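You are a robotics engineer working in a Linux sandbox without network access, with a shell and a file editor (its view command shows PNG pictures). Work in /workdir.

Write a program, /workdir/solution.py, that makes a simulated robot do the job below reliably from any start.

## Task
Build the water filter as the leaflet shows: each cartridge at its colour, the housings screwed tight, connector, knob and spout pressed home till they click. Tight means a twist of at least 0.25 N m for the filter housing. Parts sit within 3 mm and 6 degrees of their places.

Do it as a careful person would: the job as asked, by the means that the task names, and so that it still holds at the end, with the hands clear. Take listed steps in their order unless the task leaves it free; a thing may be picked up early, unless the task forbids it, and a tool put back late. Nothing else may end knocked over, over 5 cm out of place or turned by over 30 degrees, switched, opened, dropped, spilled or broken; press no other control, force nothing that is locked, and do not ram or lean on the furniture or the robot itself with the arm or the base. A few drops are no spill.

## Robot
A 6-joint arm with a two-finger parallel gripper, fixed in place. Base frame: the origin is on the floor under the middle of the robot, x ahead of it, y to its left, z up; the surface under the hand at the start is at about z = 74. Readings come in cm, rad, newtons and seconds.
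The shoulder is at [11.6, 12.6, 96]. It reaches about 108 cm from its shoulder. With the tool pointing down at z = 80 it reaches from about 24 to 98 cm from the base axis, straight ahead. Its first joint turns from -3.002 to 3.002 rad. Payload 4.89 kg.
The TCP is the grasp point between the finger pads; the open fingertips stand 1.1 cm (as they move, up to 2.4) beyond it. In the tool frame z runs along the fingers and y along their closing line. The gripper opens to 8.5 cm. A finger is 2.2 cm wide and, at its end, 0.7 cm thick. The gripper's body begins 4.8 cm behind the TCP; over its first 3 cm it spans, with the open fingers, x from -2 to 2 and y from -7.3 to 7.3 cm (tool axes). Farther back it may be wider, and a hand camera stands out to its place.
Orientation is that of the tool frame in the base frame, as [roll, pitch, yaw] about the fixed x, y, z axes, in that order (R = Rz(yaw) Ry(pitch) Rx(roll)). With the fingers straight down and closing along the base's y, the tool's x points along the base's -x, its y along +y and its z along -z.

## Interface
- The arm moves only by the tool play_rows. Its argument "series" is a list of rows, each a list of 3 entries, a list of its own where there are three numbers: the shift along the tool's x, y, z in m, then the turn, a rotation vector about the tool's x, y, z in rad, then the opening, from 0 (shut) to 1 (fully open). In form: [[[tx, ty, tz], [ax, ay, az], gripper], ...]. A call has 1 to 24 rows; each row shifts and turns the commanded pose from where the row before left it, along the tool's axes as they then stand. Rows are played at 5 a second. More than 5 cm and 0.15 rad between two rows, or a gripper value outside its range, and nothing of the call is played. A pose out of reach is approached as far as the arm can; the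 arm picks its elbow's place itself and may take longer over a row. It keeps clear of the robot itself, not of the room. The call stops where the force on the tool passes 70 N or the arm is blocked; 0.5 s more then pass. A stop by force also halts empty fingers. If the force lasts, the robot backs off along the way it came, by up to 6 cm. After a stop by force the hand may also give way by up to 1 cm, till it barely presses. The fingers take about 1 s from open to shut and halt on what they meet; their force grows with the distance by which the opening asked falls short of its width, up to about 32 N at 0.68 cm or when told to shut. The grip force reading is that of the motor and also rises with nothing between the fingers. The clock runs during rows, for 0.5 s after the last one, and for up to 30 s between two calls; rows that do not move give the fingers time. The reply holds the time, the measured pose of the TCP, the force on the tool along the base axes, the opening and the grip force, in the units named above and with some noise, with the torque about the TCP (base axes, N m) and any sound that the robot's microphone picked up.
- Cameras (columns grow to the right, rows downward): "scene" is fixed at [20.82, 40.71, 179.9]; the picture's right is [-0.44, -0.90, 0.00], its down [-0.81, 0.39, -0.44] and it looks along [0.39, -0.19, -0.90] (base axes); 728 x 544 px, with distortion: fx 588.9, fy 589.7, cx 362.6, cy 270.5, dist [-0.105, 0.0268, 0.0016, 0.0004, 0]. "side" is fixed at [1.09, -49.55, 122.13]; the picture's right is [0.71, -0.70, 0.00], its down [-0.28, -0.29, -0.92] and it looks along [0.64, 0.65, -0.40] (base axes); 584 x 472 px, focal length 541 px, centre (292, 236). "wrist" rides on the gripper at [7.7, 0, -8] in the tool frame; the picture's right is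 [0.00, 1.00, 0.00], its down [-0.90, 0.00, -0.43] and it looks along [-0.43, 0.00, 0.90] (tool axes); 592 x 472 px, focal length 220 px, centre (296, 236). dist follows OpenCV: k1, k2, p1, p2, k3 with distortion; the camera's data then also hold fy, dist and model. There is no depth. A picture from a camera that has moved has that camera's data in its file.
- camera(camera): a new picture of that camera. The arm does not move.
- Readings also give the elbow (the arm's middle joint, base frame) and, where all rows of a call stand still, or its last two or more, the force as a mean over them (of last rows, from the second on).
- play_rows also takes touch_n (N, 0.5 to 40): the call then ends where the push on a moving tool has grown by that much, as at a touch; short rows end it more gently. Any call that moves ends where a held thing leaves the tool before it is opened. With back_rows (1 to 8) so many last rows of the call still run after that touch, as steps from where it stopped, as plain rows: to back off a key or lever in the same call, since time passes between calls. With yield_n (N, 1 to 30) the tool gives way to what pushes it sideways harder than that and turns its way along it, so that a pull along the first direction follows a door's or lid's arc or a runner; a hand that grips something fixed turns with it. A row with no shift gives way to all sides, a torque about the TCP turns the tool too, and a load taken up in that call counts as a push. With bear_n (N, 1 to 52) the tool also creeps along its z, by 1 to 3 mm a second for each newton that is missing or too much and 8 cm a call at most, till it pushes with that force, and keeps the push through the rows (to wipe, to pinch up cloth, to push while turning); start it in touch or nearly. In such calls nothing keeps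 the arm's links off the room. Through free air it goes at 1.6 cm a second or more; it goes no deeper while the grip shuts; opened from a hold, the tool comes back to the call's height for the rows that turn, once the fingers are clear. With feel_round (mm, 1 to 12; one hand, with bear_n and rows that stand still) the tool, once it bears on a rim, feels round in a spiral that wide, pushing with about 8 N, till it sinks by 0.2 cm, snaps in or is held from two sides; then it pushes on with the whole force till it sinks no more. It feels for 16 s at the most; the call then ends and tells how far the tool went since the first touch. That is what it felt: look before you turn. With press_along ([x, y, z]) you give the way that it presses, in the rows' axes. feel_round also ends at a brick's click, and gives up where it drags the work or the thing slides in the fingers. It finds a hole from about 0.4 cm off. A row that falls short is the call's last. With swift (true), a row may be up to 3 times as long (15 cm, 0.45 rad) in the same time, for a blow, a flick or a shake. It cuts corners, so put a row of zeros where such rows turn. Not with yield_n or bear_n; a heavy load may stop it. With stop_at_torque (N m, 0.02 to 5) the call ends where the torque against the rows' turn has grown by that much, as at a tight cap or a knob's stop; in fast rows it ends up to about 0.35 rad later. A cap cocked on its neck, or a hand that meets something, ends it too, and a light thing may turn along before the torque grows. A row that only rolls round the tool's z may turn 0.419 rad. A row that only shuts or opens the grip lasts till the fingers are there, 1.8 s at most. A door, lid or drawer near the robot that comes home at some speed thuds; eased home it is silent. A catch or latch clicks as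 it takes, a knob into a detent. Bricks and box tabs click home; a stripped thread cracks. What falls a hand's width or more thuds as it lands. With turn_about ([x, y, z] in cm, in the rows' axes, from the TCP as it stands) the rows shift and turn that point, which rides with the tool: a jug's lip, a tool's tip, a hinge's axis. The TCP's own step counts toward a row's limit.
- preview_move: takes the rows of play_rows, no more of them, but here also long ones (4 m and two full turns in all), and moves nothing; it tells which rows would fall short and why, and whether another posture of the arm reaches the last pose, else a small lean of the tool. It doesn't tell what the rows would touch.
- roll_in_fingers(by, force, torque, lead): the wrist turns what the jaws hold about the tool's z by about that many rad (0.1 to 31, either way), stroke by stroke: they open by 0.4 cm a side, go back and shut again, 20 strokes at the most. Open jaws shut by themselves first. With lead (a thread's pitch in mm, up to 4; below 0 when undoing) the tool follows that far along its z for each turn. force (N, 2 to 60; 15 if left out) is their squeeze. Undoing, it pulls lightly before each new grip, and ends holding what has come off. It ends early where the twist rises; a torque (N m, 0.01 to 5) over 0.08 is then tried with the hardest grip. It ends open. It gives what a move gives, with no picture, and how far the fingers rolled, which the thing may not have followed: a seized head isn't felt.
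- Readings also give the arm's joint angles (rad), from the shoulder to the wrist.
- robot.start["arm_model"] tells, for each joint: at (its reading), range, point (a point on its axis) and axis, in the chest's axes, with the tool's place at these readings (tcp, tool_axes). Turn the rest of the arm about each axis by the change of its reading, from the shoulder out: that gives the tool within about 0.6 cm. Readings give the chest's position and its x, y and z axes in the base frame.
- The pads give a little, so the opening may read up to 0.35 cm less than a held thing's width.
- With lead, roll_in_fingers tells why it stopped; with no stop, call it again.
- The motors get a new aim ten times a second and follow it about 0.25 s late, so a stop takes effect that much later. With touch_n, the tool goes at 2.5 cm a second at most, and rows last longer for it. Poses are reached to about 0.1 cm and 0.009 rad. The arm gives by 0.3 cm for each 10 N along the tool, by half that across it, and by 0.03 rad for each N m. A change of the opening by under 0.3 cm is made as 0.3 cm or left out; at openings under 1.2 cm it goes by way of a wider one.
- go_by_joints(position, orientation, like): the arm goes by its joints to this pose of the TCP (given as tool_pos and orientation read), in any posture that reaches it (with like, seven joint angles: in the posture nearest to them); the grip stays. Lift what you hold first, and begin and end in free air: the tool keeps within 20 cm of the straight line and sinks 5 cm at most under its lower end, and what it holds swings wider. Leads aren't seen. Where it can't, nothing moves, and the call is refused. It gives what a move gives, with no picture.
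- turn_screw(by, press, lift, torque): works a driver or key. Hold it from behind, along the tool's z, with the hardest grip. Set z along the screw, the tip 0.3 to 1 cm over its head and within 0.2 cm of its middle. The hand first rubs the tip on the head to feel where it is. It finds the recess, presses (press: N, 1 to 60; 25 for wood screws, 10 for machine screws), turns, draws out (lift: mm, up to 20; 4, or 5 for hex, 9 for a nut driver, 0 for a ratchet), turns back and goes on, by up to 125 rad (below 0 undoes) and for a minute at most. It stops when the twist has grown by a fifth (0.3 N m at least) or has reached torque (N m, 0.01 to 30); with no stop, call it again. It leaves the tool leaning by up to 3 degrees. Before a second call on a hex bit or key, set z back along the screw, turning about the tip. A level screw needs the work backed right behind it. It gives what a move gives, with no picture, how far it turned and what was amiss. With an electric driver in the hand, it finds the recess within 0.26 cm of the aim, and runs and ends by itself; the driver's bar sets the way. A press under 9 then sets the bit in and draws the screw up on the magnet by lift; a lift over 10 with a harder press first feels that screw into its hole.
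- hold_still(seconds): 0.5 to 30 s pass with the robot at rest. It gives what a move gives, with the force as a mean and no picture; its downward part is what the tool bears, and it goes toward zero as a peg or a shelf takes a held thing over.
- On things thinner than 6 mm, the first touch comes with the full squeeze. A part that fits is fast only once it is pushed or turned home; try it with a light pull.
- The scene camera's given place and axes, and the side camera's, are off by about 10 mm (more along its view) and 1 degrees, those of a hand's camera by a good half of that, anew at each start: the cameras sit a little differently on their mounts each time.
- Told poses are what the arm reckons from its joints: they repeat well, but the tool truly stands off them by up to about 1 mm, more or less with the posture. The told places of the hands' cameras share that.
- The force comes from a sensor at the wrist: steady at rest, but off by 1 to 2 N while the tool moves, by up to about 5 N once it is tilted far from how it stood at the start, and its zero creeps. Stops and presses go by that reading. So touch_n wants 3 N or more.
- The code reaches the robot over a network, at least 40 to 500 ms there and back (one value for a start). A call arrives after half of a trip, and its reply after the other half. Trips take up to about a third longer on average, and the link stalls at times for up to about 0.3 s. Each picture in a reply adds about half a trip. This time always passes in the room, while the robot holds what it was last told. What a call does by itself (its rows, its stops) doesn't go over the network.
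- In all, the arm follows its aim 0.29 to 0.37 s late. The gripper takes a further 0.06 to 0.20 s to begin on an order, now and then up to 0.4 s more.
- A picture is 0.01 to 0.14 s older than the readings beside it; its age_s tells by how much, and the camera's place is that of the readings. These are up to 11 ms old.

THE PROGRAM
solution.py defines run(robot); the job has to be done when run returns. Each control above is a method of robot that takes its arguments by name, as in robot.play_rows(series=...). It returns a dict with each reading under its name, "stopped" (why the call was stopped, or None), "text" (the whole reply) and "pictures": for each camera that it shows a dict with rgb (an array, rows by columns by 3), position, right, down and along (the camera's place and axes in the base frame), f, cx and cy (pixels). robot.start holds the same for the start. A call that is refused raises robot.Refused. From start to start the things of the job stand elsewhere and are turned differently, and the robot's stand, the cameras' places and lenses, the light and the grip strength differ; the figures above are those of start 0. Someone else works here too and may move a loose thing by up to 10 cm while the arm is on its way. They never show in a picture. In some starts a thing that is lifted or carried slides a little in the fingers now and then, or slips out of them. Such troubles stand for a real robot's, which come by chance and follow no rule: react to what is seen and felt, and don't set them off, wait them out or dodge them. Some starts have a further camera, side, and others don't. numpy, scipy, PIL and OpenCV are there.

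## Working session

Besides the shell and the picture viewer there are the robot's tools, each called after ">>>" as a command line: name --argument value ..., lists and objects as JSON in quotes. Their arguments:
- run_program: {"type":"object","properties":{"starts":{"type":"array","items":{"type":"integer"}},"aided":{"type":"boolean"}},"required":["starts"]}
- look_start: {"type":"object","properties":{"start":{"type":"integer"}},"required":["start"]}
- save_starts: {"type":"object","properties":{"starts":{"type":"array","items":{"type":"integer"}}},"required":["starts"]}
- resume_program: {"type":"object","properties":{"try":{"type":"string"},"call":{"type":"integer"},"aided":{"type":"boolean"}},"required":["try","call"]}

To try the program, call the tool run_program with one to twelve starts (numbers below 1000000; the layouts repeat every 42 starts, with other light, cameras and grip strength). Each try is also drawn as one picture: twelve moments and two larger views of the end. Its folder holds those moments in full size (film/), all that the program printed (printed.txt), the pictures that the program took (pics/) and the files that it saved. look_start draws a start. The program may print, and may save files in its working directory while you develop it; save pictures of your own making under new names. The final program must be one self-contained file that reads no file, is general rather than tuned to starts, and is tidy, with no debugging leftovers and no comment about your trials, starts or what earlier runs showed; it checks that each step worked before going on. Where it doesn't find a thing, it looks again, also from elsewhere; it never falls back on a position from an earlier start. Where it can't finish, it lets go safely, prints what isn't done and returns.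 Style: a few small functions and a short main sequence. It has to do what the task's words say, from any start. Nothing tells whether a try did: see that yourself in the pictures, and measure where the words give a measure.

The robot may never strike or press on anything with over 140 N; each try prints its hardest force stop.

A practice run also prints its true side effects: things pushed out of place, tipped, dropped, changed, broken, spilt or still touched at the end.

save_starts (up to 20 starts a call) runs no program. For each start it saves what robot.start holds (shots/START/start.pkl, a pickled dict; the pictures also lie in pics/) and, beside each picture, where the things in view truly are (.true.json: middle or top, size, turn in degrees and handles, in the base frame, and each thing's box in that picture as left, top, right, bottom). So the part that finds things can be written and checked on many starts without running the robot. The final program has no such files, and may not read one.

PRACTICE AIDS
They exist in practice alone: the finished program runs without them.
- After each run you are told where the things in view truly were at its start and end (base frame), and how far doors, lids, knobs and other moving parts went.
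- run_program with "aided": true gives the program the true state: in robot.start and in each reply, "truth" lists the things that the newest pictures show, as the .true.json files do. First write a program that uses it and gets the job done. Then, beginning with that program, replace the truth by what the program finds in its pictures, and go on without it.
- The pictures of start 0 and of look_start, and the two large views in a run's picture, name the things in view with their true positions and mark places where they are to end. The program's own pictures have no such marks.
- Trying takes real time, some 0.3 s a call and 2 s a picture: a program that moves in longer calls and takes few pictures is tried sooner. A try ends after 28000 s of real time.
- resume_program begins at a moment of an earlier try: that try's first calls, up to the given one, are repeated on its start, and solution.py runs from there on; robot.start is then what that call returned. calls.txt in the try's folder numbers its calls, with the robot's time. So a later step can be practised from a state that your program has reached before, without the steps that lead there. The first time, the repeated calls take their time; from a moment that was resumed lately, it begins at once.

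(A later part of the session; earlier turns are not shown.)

```bash
cd /workdir/dev; cat src/50_plan.py; cat hooks.py; cat mk.sh; cat sub.py
```

```text
# ---------------------------------------------------------------- planning grips and ways

HOVER = 6.0
TURNS = np.arange(24) * np.pi / 12
FROM_BEHIND = np.pi / 2
Grasp = namedtuple("Grasp", "cost part tool grip gap goal seats")


@lru_cache
def finger_points(opening):
    """Points on the fingers and the palm, in the tool frame."""
    points = [[x, y, -4.8] for x in (-2, 0, 2) for y in (0, 1, 2)] + [3.9 * heading(a) - 8.3 * Z for a in np.linspace(0, np.pi, 7)]
    for y0, z0, y1, z1, radius, width in gripper_links(opening):
        way = unit(np.array([0, y1 - y0, z1 - z0])) * radius
        middles = np.linspace([0, y0, z0] - way, [0, y1, z1], 6 if width < 1.2 else 4)
        points += [middle + side * np.cross(X, way) + x * X for middle in middles for side in (1, -1)
                   for x in np.linspace(-width, width, 5 if width < 1.2 else 3)]
    return np.vstack([points, np.array(points) * [1, -1, 1]])


def share_on_pads(name, grip):
    """How much of the stretch where the jaws take a part lies between the pads."""
    kind = KINDS[name]
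    points = apply(grip, np.outer(np.linspace(*kind.stretch, 40), Z))
    return np.mean((np.abs(points[:, 0]) < 1.05) & (points[:, 2] < tip_depth(kind.width)))


def grips(name, slant):
    """Poses of a part in the tool frame, with its axis slanted against the fingers, and how insecure each is."""
    kind, rotation, found = KINDS[name], hand_down(0, slant).T, []
    if name == "seal":
        found = [(pose((tip_depth(kind.width) - 0.03) * Z, turn(tip * X) @ rotation) @ pose(side * Y), 6 * abs(tip))
                 for tip, side in product((0.3, 0, -0.3), (-2.49, 2.49))]
    for across, depth in product((0, -0.4, 0.4, -0.75, 0.75), () if found else (0.05, 0.15, 0.3, 0.45, 0.65, 0.9, 1.25, 1.65)):
        grip = pose([across, 0, tip_depth(kind.width) - depth] - np.mean(kind.stretch) * rotation[:, 2], rotation)
        share = share_on_pads(name, grip)
        if share > 0.5:
            found.append((grip, 5 * (1 - share) + 1.5 * across ** 2 + 0.2 * depth))
    return np.array([grip for grip, _ in found]), np.array([cost for _, cost in found])


def body_clearance(world, tool, but=None):
    balls = arm_balls(tool)
    return (world.clearance(balls[:, :3], but, 10) - balls[:, 3]).min()


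def stance_costs(world, part, frame, holds, gap, turns=TURNS):
    """For each turn about the part's axis and each grip: how awkward the hand stands when the part is at the frame."""
    width, backs = KINDS[part.name].width, np.linalg.inv(holds)
    fingers = np.vstack([finger_points(width), finger_points(width + gap)])
    fingers = np.einsum("kij,nj->kni", backs[:, :3, :3], fingers) + backs[:, None, :3, 3]
    shut, opened = (part.shape.distance(half @ turn(turns[0] * Z).T).min(1) for half in np.split(fingers, 2, axis=1))
    fits = (opened > 0.1) & ((shut > -0.12) | (part.shape is not SPOUT))
    costs = np.full((len(turns), len(holds)), np.inf)
    for row, angle in zip(costs, turns):
        turned = frame @ pose(rotation=turn(angle * Z))
        tool = turned @ backs[len(backs) // 2]
        lean, above = angle_between(tool[:3, 2], -Z), shifted(tool, HOVER * Z)
        if lean > 1.0 or not reachable(tool, 2) or not reachable(shifted(above, 0.8 * heading(bearing(tool[:3, 3]))), 2):
            continue
        body = min(body_clearance(world, tool, part), body_clearance(world, above, part))
        if body > 0.8:
            points = apply(turned, fingers)
            usable = fits & (world.clearance(points, part).min(1) > 0.11)
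            if usable.any():
                spare = np.min([world.room(points[usable] + rise * Z, part).min(1) for rise in (0.8, 3.5)], axis=0)
                row[usable] = (np.where(spare > 0.11, 8 * np.maximum(0.9 - spare, 0) ** 2, np.inf) + 0.5 * max(3 - body, 0)
                               + 3 * lean ** 2 + 0.12 * roll_of(tool) ** 2)
    return costs


def bench(world, but):
    """A roomy place on the table in front of the base."""
    spots = apply(world.frames["base"], [[x, y, 0] for x in range(-20, 25, 4) for y in (-13, -17, -21)])
    room = world.room(spots + 2 * Z, but, 14)
    return spots[np.argmax(room - 0.25 * np.maximum(46 - np.hypot(*spots[:, :2].T), 0) - 0.02 * np.linalg.norm(spots - but.place, axis=1))]


def ways_on(world, part, step):
    """Yields (cost, slant, goal): the ways of taking a part to its seat, then of standing it on the bench, then of
    laying it there so that it can be stood up. The spout may be turned in its holder instead."""
    slants = np.radians([sign * degrees for degrees in (0, 10, 20, 28, 35, 42, 50, 57, 70, 90, 110, 125) for sign in (1, -1)][1:])
    widest = {"housing": 0, "seal": 0, "connector": 0.9, "spout": 0.9}.get(part.name, 0.2 if part.shape is CARTRIDGE else 0.65)
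    yield from ((2 * abs(slant), slant, seat_of(world, step)) for slant in slants if abs(slant) <= widest)
    spot = bench(world, part)
    if part.shape is SPOUT and part.axis[2] > 0.95:
        turned = [part.pose @ pose(rotation=turn(angle * Z)) for angle in (1.2, -1.2)]
        costs = [stance_costs(world, part, frame, grips("spout", 0)[0], 1.5, [FROM_BEHIND]).min() for frame in turned]
        yield 10 + min(costs), 0, turned[np.argmin(costs)]
    if part.shape not in (CONNECTOR, SPOUT):
        yield from ((10, slant, pose(spot - part.shape.bottom * Z)) for slant in slants if abs(slant) < 1)
    if part.shape not in (SEAL, SPOUT):
        lying = [along(spot + part.shape.radius * Z, heading(angle)) for angle in TURNS[::3]]
        costs = [stance_costs(world, part, frame, grips(part.name, 0.75)[0], 1.5).min() for frame in lying]
        yield from ((15 + costs[k], slant, lying[k]) for k in np.argsort(costs)[:3] for slant in slants if abs(slant) > 0.7)


def plan_grasp(world, part, step):
    """The best way to take hold of a part, with the pose that it is to be brought to. The spout keeps its turn in the
    hand, and goes to its seat with the camera behind it if that can be, since its arc hides the socket."""
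    frames = [part.pose, part.pose @ FLIP] if part.shape in (CARTRIDGE, SEAL) else [part.pose]
    turns = TURNS if part.shape is not SPOUT else np.array([0, np.pi]) + FROM_BEHIND * (part.axis[2] > 0.95)
    best, picks = Grasp(np.inf, part, None, None, None, None, False), {}
    for cost, slant, goal in ways_on(world, part, step):
        if cost >= best.cost:
            break
        holds, insecurity = grips(part.name, slant)
        for (gap, narrowness), (index, frame) in product(((1.5, 0), (0.8, 2)), enumerate(frames)):
            if len(holds) and cost + narrowness + insecurity.min() < best.cost:
                if (slant, gap, index) not in picks:
                    picks[slant, gap, index] = stance_costs(world, part, frame, holds, gap, turns)
                pick = picks[slant, gap, index] + cost + narrowness + insecurity
                if pick.min() < best.cost:
                    put = stance_costs(world, part, goal, holds, 0.8, turns)
                    blind = 20 * (turns[:, None] == FROM_BEHIND + np.pi) * (cost < 10)
                    total = pick + (put + blind if part.shape is SPOUT else put.min(0))
                    row, column = np.unravel_index(total.argmin(), total.shape)
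                    if total.min() < best.cost:
                        tool = frame @ pose(rotation=turn(turns[row] * Z)) @ inverse(holds[column])
                        spin = turns[row if part.shape is SPOUT else put[:, column].argmin()] - turns[row]
                        best = Grasp(total.min(), part, tool, inverse(tool) @ frame, gap, goal @ pose(rotation=turn(spin * Z)), cost < 10)
    return best


def poking(world, tip, way):
    """A tool pose that puts the shut fingers' tip at a point, their back toward a direction, or None."""
    tools = [pose(tip + tip_depth(0) * Z, hand_down(bearing(way) + side)) for side in (np.pi / 2, -np.pi / 2)]
    usable = [tool for tool in tools if reachable(tool, 2) and body_clearance(world, tool) > 1]
    return min(usable, key=lambda tool: abs(roll_of(tool)), default=None)


def plan_nudge(world, part):
    """The ends of a level stroke of the shut fingers that pushes a part to where it has more room."""
    skin, options = apply(part.pose, part.shape.skin), []
    middle, low, high = skin.mean(0), skin[:, 2].min(), skin[:, 2].max()
    for way, share in product(map(heading, TURNS), (0.3, 0.5, 0.7, 0.85)):
        level = low + share * (high - low)
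        behind = ((skin[skin[:, 2] > level - 0.3] - middle) @ way).min() - 1.0
        start = poking(world, np.array([*middle[:2], level]) + behind * way, way)
        if start is not None and reachable(shifted(start, 3.5 * way), 2):
            fingers = apply(start, finger_points(0)) + np.array([0 * Z, 2 * Z, 4 * Z, 1.2 * way, 2.4 * way, 3.5 * way])[:, None]
            rooms = [world.room(skin + run * way + 0.2 * Z, part, 4).min() for run in (0, 1, 2, 3)]
            if world.clearance(fingers, part).min() > 0.15 and min(rooms) > min(rooms[0], 0) - 0.1:
                options.append((rooms[-1] - share, start, shifted(start, 3.5 * way)))
    if not options:
        raise Setback(f"the {part.name} lies where it can't be gripped")
    return max(options, key=lambda option: option[0])[1:]


def way_is_clear(world, corners, points, but, margin=2.0):
    poses = corners[:1] + [step for a, b in zip(corners, corners[1:]) for step in line(a, b, 3.0, 0.25)]
    return (world.clearance(np.array([apply(tool, points) for tool in poses]), but, margin + 1).min() > margin
            and all(reachable(tool) and body_clearance(world, tool, but) > margin for tool in poses[1:]))


def plan_way(world, start, goal, points, but):
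    """The corners of a way that lifts some points of the tool frame over everything, and keeps the arm clear."""
    front = apply(world.frames["base"], [0, -8, 0])
    for height in (12.5, 15, 18, 21, 25, 30, 36):
        ends = [drawn_in(shifted(tool, max(TABLE + height - apply(tool, points)[:, 2].min(), 0) * Z), 0.3) for tool in (start, goal)]
        middle = rolled([*front[:2], max(end[2, 3] for end in ends)], -Z, (roll_of(start) + roll_of(goal)) / 2)
        for corners in (ends, [ends[0], middle, ends[1]]):
            if way_is_clear(world, corners, points, but):
                return corners + [goal]
    raise Setback("there is no clear way")


def plan_look(world, mount, place, eye, points, but=None):
    """A tool pose that puts the camera near the eye, with the place in the upper part of its picture."""
    outward = bearing(place - SHOULDER)
    options = product((0, 0.6, -0.6, 1.2, -1.2), (0, -0.25, 0.25, 0.5, 0.75), (0, 3, 7, 12), (0, 4, 8, 13, 19))
    for swerve, lean, rise, pull in sorted(options, key=lambda o: 6 * abs(o[0]) + 4 * abs(o[1]) + o[2] + 0.8 * o[3]):
        rotation = hand_down(outward + swerve, lean)
        tool = pose(eye + rise * Z - pull * heading(outward) - rotation @ mount[:3, 3], rotation)
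        right, down, depth = apply(inverse(tool @ mount), place)
        if abs(right) < 0.75 * depth and -0.7 * depth < down < 0 and reachable(tool) and way_is_clear(world, [tool, tool], points, but, 3):
            return tool
    raise Setback("there is nowhere to look from")


import pickle, time, traceback, functools
np.set_printoptions(suppress=True, linewidth=200)
LOG=open('log.txt','w'); JOB=[None]; SHOT=[0]; TAG=['']; CAM=[{}]
def fmt(x):
    if isinstance(x,np.ndarray): return '['+' '.join(f'{v:.2f}' for v in x.ravel())+']'
    return f'{x:.2f}' if isinstance(x,(float,np.floating)) else str(x)
def log(*a): print(*map(fmt,a),file=LOG,flush=True)
def now(): return JOB[0].arm.reply['t']
def loc(p): return apply(inverse(JOB[0].world.frames['base']),p)
def deg(a,b): return float(np.degrees(angle_between(a,b)))
TRUE={'housing':'filter housing','seal':'housing seal','spout':'filter spout'}
def true_of(part):
    L=[t for t in CAM[0].get('truth') or [] if TRUE.get(part.name,part.name) in t['name']]
    if not L: return ''
    c=apply(part.pose,[0,-2.8,8]) if part.name=='spout' else part.place
    t=min(L,key=lambda t:np.linalg.norm(np.array(t['centre'])-c))
    return 'err'+fmt((c-t['centre'])@JOB[0].world.frames['base'][:3,:3])+f" t{deg(part.axis,Z):.0f}/{t['tilt']}"
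def wrap(name,after=None,before=None,cls=None):
    f=getattr(cls,name) if cls else globals()[name]
    @functools.wraps(f)
    def g(*a,**k):
        old=TAG[0]
        if not cls: TAG[0]=name
        pre=before(*a,**k) if before else None
        try: r=f(*a,**k)
        except Setback as e:
            if not getattr(e,'told',0): e.told=1; log(now(),'SETBACK',name,e); print(int(now()),str(e)[:70])
            raise
        finally: TAG[0]=old
        if after: after(r,pre,*a,**k)
        return r
    setattr(cls,name,g) if cls else globals().__setitem__(name,g)
def saved(v,pre,job):
    SHOT[0]+=1; p=dict(CAM[0]['pictures']['wrist']); p['rgb']=cv2.imencode('.png',p['rgb'])[1]
    w=job.world
    pickle.dump(dict(pic=p,mount=job.mount,tool=job.arm.pose,opening=job.arm.opening,truth=CAM[0].get('truth'),new=1,t=now(),frames=w.frames,
        parts=[(q.name,q.pose,bool(q.fitted)) for q in w.parts],held=job.held and (w.parts.index(job.held),job.grip)),open(f'v{SHOT[0]:03d}_{TAG[0]}.pkl','wb'))
HELD=[None,0]
ERR=open('err.txt','w')
def played(r,pre,arm,poses,**k):
    print(arm.reply['t'],TAG[0],len(poses),*k,bool(r),fmt(poses[-1][:3,3]-pre[:3,3]),fmt(arm.pose[:3,3]-poses[-1][:3,3]),(turn_vector(arm.pose[:3,:3]@poses[-1][:3,:3].T)*1000).round(0),file=ERR,flush=True)
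    job=JOB[0]; CAM[0]=dict(CAM[0],truth=arm.reply.get('truth'))
    if job and job.held and arm.reply.get('truth'):
        part=job.held; c=apply(arm.pose@job.grip,[0,-2.8,8] if part.name=='spout' else [0,0,0]); L=[t for t in arm.reply['truth'] if TRUE.get(part.name,part.name) in t['name']]
        if L:
            t=min(L,key=lambda t:np.linalg.norm(np.array(t['centre'])-c)); q=apply(inverse(arm.pose),np.array(t['centre']))
            if HELD[0] is part and np.linalg.norm(q-HELD[1])>0.3: log(arm.reply['t'],'SLID',TAG[0],part.name,q-HELD[1],'tilt',t['tilt'],'/',deg((arm.pose@job.grip)[:3,2],Z),'w',arm.opening,'down',-arm.pose[2,:3])
            HELD[:]=part,q
    elif job and not job.held: HELD[0]=None
    if k and (r or 'touch_n' not in k or TAG[0] in('insert',)) or r:
        p=arm.reply; extra=[l[:(28 if "changed by as much" in l else 150)] for l in p['text'].split('\n') if l and not l.startswith(('t:','tool_pos','orient','contact','wrist_t','opening','gripper_f','joint','elbow','chest','mean f'))]
        log('   ',p['t'],TAG[0],*[f'{a[:5]}={b}' for a,b in k.items() if a!='press_along'],'at',loc(arm.pose[:3,3]),'F',np.array(p['contact_force']),'Tz',p['wrist_torque'][2],'w',p['opening'],*extra)
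wrap('__init__',lambda r,p,job,robot:JOB.__setitem__(0,job),cls=Job); wrap('snap',saved,cls=Job); wrap('play',played,lambda arm,*a,**k:arm.aim,cls=Arm)
wrap('calibrate',lambda r,p,job,*a:log(now(),'cal',r[1],job.mount[:3,3]))
wrap('take_stock',lambda r,p,job:log(now(),'stock',job.mount[:3,3],list(job.world.frames),*[f'{q.name[:4]}{q.score:.2f}' for q in job.world.parts]))
wrap('inspect',lambda r,p,job,part:log(now(),f'#{SHOT[0]} inspect',part.name,bool(r),loc(part.place),'moved',part.place-p,true_of(part)),lambda job,part:part.place.copy())
wrap('plan_grasp',lambda g,p,w,part,st:log(now(),'grasp',round(time.process_time()-p),'s cost',g.cost,*([] if g.tool is None else ['slant',np.degrees(np.arctan2(g.grip[0,2],-g.grip[2,2])),'lean',deg(g.tool[:3,2],-Z),'gap',g.gap,'seats',g.seats,'roll',roll_of(g.tool)])),lambda *a:time.process_time())
wrap('pick',lambda r,p,job,g,v:log(now(),'picked w',job.arm.opening,'f',job.arm.reply['gripper_force'],job.grip[:3,3]-g.grip[:3,3]))
SCORE=[0]
def ex(name,guess,views,*a,_f=examine,**k):
    r=_f(name,guess,views,*a,**k); SCORE.append(r); return r
examine=ex
def fg(r,p,job,view): log(now(),f'#{SHOT[0]} inhand',SCORE[p[1]].score,max(q.score for q in SCORE[p[1]+1:]),job.grip[:3,3]-p[0][:3,3],'deg',deg(job.grip[:3,2],p[0][:3,2]),true_of(job.held))
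wrap('follow_grip',fg,lambda job,view:(job.grip.copy(),len(SCORE)))
MATCH=[0]
def ft(*a,_f=fit,**k):
    r=_f(*a,**k); MATCH[0]=r[1]; return r
fit=ft
wrap('follow_base',lambda r,p,job,*a,**k:log(now(),'base',float(MATCH[0]),(inverse(p)@job.world.frames['base'])[:3,3],np.degrees(bearing((inverse(p)@job.world.frames['base'])[:3,0]))),lambda job,*a,**k:job.world.frames['base'])
wrap('insert',lambda r,p,job,st,goal,sp:log(now(),'inserted' if r else 'NOT INSERTED','short',short_of(job,goal),((job.arm.pose@job.grip)[:3,3]-goal[:3,3])[:2]))
wrap('sits_right',lambda r,p,job,st,part,v:log(now(),f'#{SHOT[0]}','SITS' if r else 'SITS NOT',st.name,SCORE[-1].score,loc(SCORE[-1].place)-st.home,'deg',deg(SCORE[-1].axis,Z),true_of(part)))
wrap('fit_part',lambda r,p,job,st:log(now(),'DONE',st.name,true_of([q for q in job.world.parts if q.fitted is st][0]),'\n'))
for n in ('audit','draw_out','put_aside','find_base','survey','search_near','search_everywhere','refind_base','recover','set_down','screw','drop_seal','line_up','let_go','choose_grasp','fetch'):
    wrap(n,None,(lambda n:lambda *a,**k:log(now(),n) if n not in('choose_grasp','fetch','let_go','line_up','draw_out') else None)(n))
_run=run
class Spy:
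    def __init__(s,r): s.r=r
    def __getattr__(s,n): return getattr(s.r,n)
    def camera(s,**k): CAM[0]=s.r.camera(**k); return CAM[0]
def run(robot):
    robot=Spy(robot)
    try: _run(robot); print('end',int(now()),'cpu',int(time.process_time()))
    except Exception: log(traceback.format_exc()); print(traceback.format_exc()[-300:])
#!/bin/bash
# mk.sh [experiment]: dev build with logging hooks
cd /workdir; cat dev/src/*.py $@ dev/hooks.py > solution.py; python3 -c "import ast;ast.parse(open('solution.py').read())"; python3 -m pyflakes solution.py 2>/dev/null | head
def sub(f,a,b):
    f='/workdir/dev/'+(f if '.' in f else 'src/'+{'geo':'10_geometry','arm':'20_arm','vis':'30_vision','sha':'35_shapes','fin':'40_find','wor':'45_world','pla':'50_plan','loo':'60_look','wrk':'70_work'}[f]+'.py')
    s=open(f).read(); assert s.count(a)==1,(f,s.count(a),a); open(f,'w').write(s.replace(a,b))
```

```bash
cd /workdir; cat dev/mock.py; cat dev/off.py
```

```text
"""kinematic mock: tests planning and control flow on known worlds"""
import sys,glob,pickle,os,time
SRC=''.join(open(f).read() for f in sorted(glob.glob('/workdir/dev/src/*.py')))
open('/tmp/mocksrc.py','w').write(SRC); exec(compile(SRC,'/tmp/mocksrc.py','exec'))
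np.set_printoptions(suppress=True,precision=2,linewidth=170)
class Refused(Exception): pass
class Mock:
    Refused=Refused
    def __init__(s):
        s.p=pose([55,-7,109],hand_down(0)); s.w=8.5; s.t=0; s.job=None; s.calls=0; s.pics=0; s.twist=0; s.width=0; s.minclear=(9,0)
        s.start=s.reply(); c=s.p@pose([7.7,0,-8],np.array([[0,1,0],[-.9,0,-.43],[-.43,0,.9]]).T)
        s.start['pictures']={'wrist':dict(position=c[:3,3],right=c[:3,0],down=c[:3,1],along=c[:3,2])}
    def reply(s,stop=None,text=''):
        return dict(t=s.t,tool_pos=s.p[:3,3].tolist(),orientation=Rotation.from_matrix(s.p[:3,:3]).as_euler('xyz').tolist(),opening=s.w,text=text,stopped=stop,wrist_torque=[0,0,max(0,(s.twist-19)*7) if s.w<5.5 else 0],contact_force=[0,0,0])
    def play_rows(s,series,**k):
        s.calls+=1; s.t+=.8
        assert 1<=len(series)<=24
        for sh,ro,g in series:
            assert np.linalg.norm(sh)<=.05 and 0<=g<=1
            assert np.linalg.norm(ro)<=.15 or (np.linalg.norm(ro[:2])<1e-6 and np.linalg.norm(sh)<1e-6 and abs(ro[2])<=.419),(sh,ro)
            s.p=s.p@pose(np.array(sh)*100,turn(ro)); s.t+=max(.2,np.linalg.norm(sh)*40*('touch_n' in k))
            if overreach(s.p)>0.5 or abs(roll_of(s.p))>3.0: print('   OUT OF REACH',overreach(s.p),roll_of(s.p),[f.name for f in __import__('traceback').extract_stack()[-6:-1]])
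            if 'touch_n' in k and s.job.held:
                low=apply(s.p@s.job.grip,s.job.held.shape.outline(100*X)[0])[:,2].min()-s.job.world.frames['base'][2,3]
                if low<0: s.p[2,3]-=low; return s.reply('touch')
            w=g*8.5
            if w<s.width<=s.w+.01: w=s.width
            s.t+=abs(w-s.w)/8; s.w=w
            if 'bear_n' in k and 'feel_round' not in k:
                s.twist+=ro[2]; s.p[2,3]-=ro[2]*.3/6.283
                if s.twist>19.02 and 'stop_at_torque' in k: return s.reply('twist')
        if 'feel_round' in k:
            s.p[2,3]-=short_of(s.job,GOAL[0]); s.t+=5; return s.reply(None,'heard: snap')
        return s.reply()
class FV:
    def __init__(s,job): s.tool=job.arm.pose; s.eye=(s.tool@job.mount)[:3,3]
def snap(job):
    job.robot.pics+=1; job.robot.t+=.4
    if job.held: job.held.pose=job.arm.pose@job.grip
    return FV(job)
Job.snap=snap
examine=lambda name,guess,*a,**k:Part(name,guess,.9)
polish=lambda w,p,v:Part(p.name,p.pose,.9)
colour_match=lambda *a:1
follow_base=lambda *a,**k:True
follow_grip=lambda *a,**k:None
forget_the_gone=lambda *a,**k:[]
find_wire=lambda *a,**k:(pose(),1)
GOAL=[0]; NOTE=[]
def wrap(name,pre):
    f=globals()[name]
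    def g(*a,**k):
        pre(*a,**k)
        try: return f(*a,**k)
        except Setback as e:
            if not getattr(e,'told',0): e.told=1; print('   SETBACK',name,CUR[0],e,flush=True); NS[0]+=1; assert NS[0]<3
            raise
    globals()[name]=g
CUR=['']; NS=[0]
def prepick(job,g,v):
    job.robot.width=KINDS[g.part.name].width; job.robot.twist=0
    sl=np.degrees(np.arctan2(g.grip[0,2],-g.grip[2,2])); ln=np.degrees(angle_between(g.tool[:3,2],-Z))
    if not g.seats or g.cost>4: NOTE.append(f"{g.part.name[:4]}:{'seat' if g.seats else 'up' if g.goal[2,2]>.5 else 'lie'} c{g.cost:.0f} b{sl:.0f} l{ln:.0f}{'n' if g.gap<1 else ''}")
wrap('pick',prepick); wrap('insert',lambda job,st,goal,sp:GOAL.__setitem__(0,goal))
for n in ('inspect','line_up','set_down','confirm','choose_grasp'): wrap(n,lambda *a,**k:0)
wrap('fit_part',lambda job,st:CUR.__setitem__(0,st.name))
_pg=plan_grasp
def plan_grasp(w,p,st):
    t=time.time(); g=_pg(w,p,st)
    if time.time()-t>6 or g.tool is None: print('   plan',p.name,round(time.time()-t),'s',g.cost,flush=True)
    return g
def load(s):
    w=World(); w.frames,P=pickle.load(open(f'/workdir/dev/worlds/{s}.pkl','rb')); w.parts=[Part(*p) for p in P]; return w
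if __name__=='__main__':
  for s in sys.argv[1:]:
    r=Mock(); NOTE.clear(); t=time.time()
    def take_stock(job): job.world=load(s); job.surveyed=True; r.job=job
    NS[0]=0
    try: run(r)
    except AssertionError: pass
    print(s,'sim',round(r.t),'calls',r.calls,'pics',r.pics,'cpu',round(time.time()-t),' | '.join(NOTE),flush=True)
import sys,glob,pickle,os
sys.path.insert(0,'/workdir')
for f in sorted(glob.glob('/workdir/dev/src/*.py')): exec(open(f).read())
np.set_printoptions(suppress=True,precision=3,linewidth=170)
def loadv(f):
    d=pickle.load(open(f,'rb')); p=dict(d['pic']); p['rgb']=cv2.imdecode(p['rgb'],1)
    v=View(p,d['tool'],d['mount'] if 'new' in d else inverse(d['tool'])@camera_pose(p)@d['mount'],d['opening']); v.truth=d.get('truth'); v.off=d.get('off'); v.name=f; v.d=d; return v
def loadr(run,*ns): return [loadv(glob.glob(f'/workdir/runs/{run}/v{n:03d}_*.pkl')[0]) for n in ns]
def tru(v,name,near=None):
    L=[t for t in v.truth if name in t['name']]
    if near is not None: L.sort(key=lambda t:np.linalg.norm(np.array(t['centre'])-near))
    return L
def onz(v,px,z):
    d=v.pose[:3,:3]@np.r_[(np.array(px)-v.centre)/v.focal,1]; return v.eye+d*(z-v.eye[2])/d[2]
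def tri(vs,pxs):
    A=np.zeros((3,3));b=np.zeros(3)
    for v,px in zip(vs,pxs):
        d=unit(v.pose[:3,:3]@np.r_[(np.array(px)-v.centre)/v.focal,1]); M=np.eye(3)-np.outer(d,d); A+=M; b+=M@v.eye
    return np.linalg.solve(A,b)
def crop(v,items,size=400,pad=12,dots=True,gamma=.7):
    P=[apply(f,s.outline(apply(inverse(f),v.eye))[0]) for s,f in items]; P=np.vstack(P); px=v.project(P)
    c=(px.max(0)+px.min(0))/2; h=(px.max(0)-px.min(0)).max()/2+pad; k=size/(2*h)
    M=np.array([[k,0,size/2-k*c[0]],[0,k,size/2-k*c[1]]])
    im=cv2.warpAffine((255*(v.rgb/255.)**gamma).astype('u1'),M,(size,size),flags=cv2.INTER_CUBIC)[:,:,::-1].copy()
    if dots:
        for p,ok in zip(px,v.shows(P)):
            if ok: cv2.circle(im,tuple(np.round((M@np.r_[p,1])*16).astype(int).tolist()),14,(0,255,255),-1,cv2.LINE_AA,4)
    return im
def sheet(ims,cols,out='/workdir/pics/a.png'):
    ims=list(ims)
    while len(ims)%cols: ims.append(ims[0]*0)
    cv2.imwrite(out,np.vstack([np.hstack(ims[i:i+cols]) for i in range(0,len(ims),cols)]))
def dimfit(make,p0,sd,cases,slack,reaches=(4,3,2,2,1.5,1.5,1.2)):
    """cases: list of [frame, views]; alternates pose and dimensions jointly by finite differences"""
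    p=np.array(p0,float); sd=np.array(sd,float); f0=[c[0].copy() for c in cases]; tot=np.zeros(len(p)+6*len(cases))
    S=np.diag(1/np.square(np.r_[sd,np.concatenate([c[2] if len(c)>2 else slack for c in cases])]))
    from scipy.spatial import cKDTree
    for reach in reaches:
        sh=make(p); shs=[make(p+0.01*e) for e in np.eye(len(p))]; O=[];W=[];J=[]
        for ci,c in enumerate(cases):
            f=c[0]
            for v in c[1]:
                eye=apply(inverse(f),v.eye); P,T,Ou,pol=sh.outline(eye); seen=v.shows(apply(f,P))
                if seen.sum()<5: continue
                o,w,sl=edge_equations(sh,f,v,reach); P=P[seen]; mv=sl[:,:3]@f[:3,:3]
                j=np.zeros((len(o),len(tot))); j[:,len(p)+6*ci:len(p)+6*ci+6]=sl[:,:6]
                for k,s2 in enumerate(shs):
                    P2,T2=s2.outline(eye)[:2]; d,ix=cKDTree(np.c_[P2,T2]).query(np.c_[P,T[seen]]); D=P2[ix]-P; D-=T2[ix]*(D*T2[ix]).sum(1)[:,None]
                    j[:,k]=np.where(np.linalg.norm(D,axis=1)<0.025,(D*mv).sum(1)/0.01,0)
                O.append(o);W.append(w);J.append(j)
        O,W,J=map(np.concatenate,(O,W,J)); ch=np.zeros(len(tot))
        for sc in np.array([1,.5,.3,.3])*reach:
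            t=.5*W/(1+((O-J@ch)/sc)**2)**2; H=J.T@(J*t[:,None])+S; ch=np.linalg.solve(H,J.T@(t*O)-S@tot)
        tot+=ch; p=p+ch[:len(p)]
        for ci,c in enumerate(cases):
            d=ch[len(p)+6*ci:][:6]; c[0]=pose(c[0][:3,3]+d[:3],turn(d[3:])@c[0][:3,:3])
    print('dims',p,'sd',np.sqrt(np.diag(np.linalg.inv(H)))[:len(p)],'match',round(np.mean(W*(abs(O-J@ch)<.9)),2))
    return p
def loadrun(d,pat='*'): return [loadv(f) for f in sorted(glob.glob(f'{d}/v*_{pat}.pkl'))]
def rundir(s): return sorted(glob.glob(f'/workdir/runs/*_start{s}'))[-1]
def truths(V):
    T={}
    for v in V:
        for t in v.truth or []: T[(t['name'],tuple(t['centre']))]=t
    return list(T.values())
def basepose(T):
    b=[t for t in T if 'base' in t['name']][0]; return pose([*b['centre'][:2],TABLE],turn(np.radians(b['yaw'])*Z))
def mosaic(V,F,x0,x1,y0,y1,k,z=0.5):
    xs,ys=np.meshgrid(np.arange(x0,x1,1/k),np.arange(y1,y0,-1/k)); P=apply(F,np.stack([xs,ys,0*xs+z],-1))
    best=np.full(xs.shape,1e9); out=np.zeros((*xs.shape,3),'u1')
    for v in V:
        px=v.project(P); d=np.linalg.norm(P-v.eye,axis=-1)+1e9*~(v.shows(P)&(px[...,1]<400)); m=d<best; best[m]=d[m]
        out[m]=(255*sample(v.image,px)**1.5).clip(0,255).astype('u1')[m]
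    return out[:,:,::-1].copy()
def survey(s):
    V=loadrun(rundir(s)); T=truths(V); B=basepose(T)
    B=fit(Wire(*NECK_RIMS,*SMALL_RIMS),B,V[:4],[1,1,.15,.003,.003,.05],(3,2,1.5,1.5))[0]
    return V,T,B
def rel(B,f):
    r=inverse(B)@f; return np.r_[r[:3,3],np.degrees(bearing(r[:3,0]))].round(2)
def draw(v,items,gamma=.8):
    im=(255*(v.rgb/255.)**gamma).astype('u1')[:,:,::-1].copy()
    for s,f in items:
        P=apply(f,s.outline(apply(inverse(f),v.eye))[0])
        for p in v.project(P)[v.shows(P)]: cv2.circle(im,tuple(np.round(p*16).astype(int).tolist()),12,(0,0,255),-1,cv2.LINE_AA,4)
    return im
_S={}
def survey(s):
    if s in _S: return _S[s]
    V=loadrun(rundir(s)); T=truths(V); B=basepose(T)
    B,m,mount=fit(Wire(*NECK_RIMS,*SMALL_RIMS),B,V,[1,1,.15,.003,.003,.05],(5,4,4,3,3,2,1.5,1.5),V[0].d['mount'])
    return V,T,B
NAME={'filter housing':'housing','housing seal':'seal','hose connector':'connector','spout collar':'collar','filter spout':'spout'}
def kindof(t):
    n=t['name']; return NAME.get(n,'cap' if 'cap' in n else n)
def furnish(V,B):
    w=World(); w.frames['base']=B; yaws=np.arange(-.4,.41,.025)
    for n,lo,hi in (('seal board',(-45,-15),(-20,25)),('spout board',(20,-15),(45,25)),('leaflet',(-20,6),(20,30)),('basket',(45,-15),(72,25)),('wall',(-80,0),(-46,1))):
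        w.frames[n]=find_wire(FURNISHINGS[n][0],V,Plan(B,lo,hi,.4),yaws)[0]
    return w
def scene(s):
    V,T,B=survey(s); f=f'/tmp/w{s}.pkl'
    if os.path.exists(f): w=World(); w.frames=pickle.load(open(f,'rb'))
    else: w=furnish(V,B); pickle.dump(w.frames,open(f,'wb'))
    for v in V: v.table=table_tint(w,v)
    o=B[:3,3]-basepose(T)[:3,3]
    G=[(kindof(t),np.array(t['centre'])+o,t['tilt']) for t in T if 'base' not in t['name']]+[('knob',apply(w.frames['spout board'],[-5,-1,1.9]),0)]
    return V,G,w
def worldof(v):
    w=World(); w.frames=v.d['frames']; w.parts=[]
    for n,p,f in v.d['parts']: q=Part(n,p); q.fitted=f; w.parts.append(q)
    w.held=v.d['held'] and w.parts[v.d['held'][0]]; w.grip=v.d['held'] and v.d['held'][1]
    v.table=table_tint(w,v); return w
```

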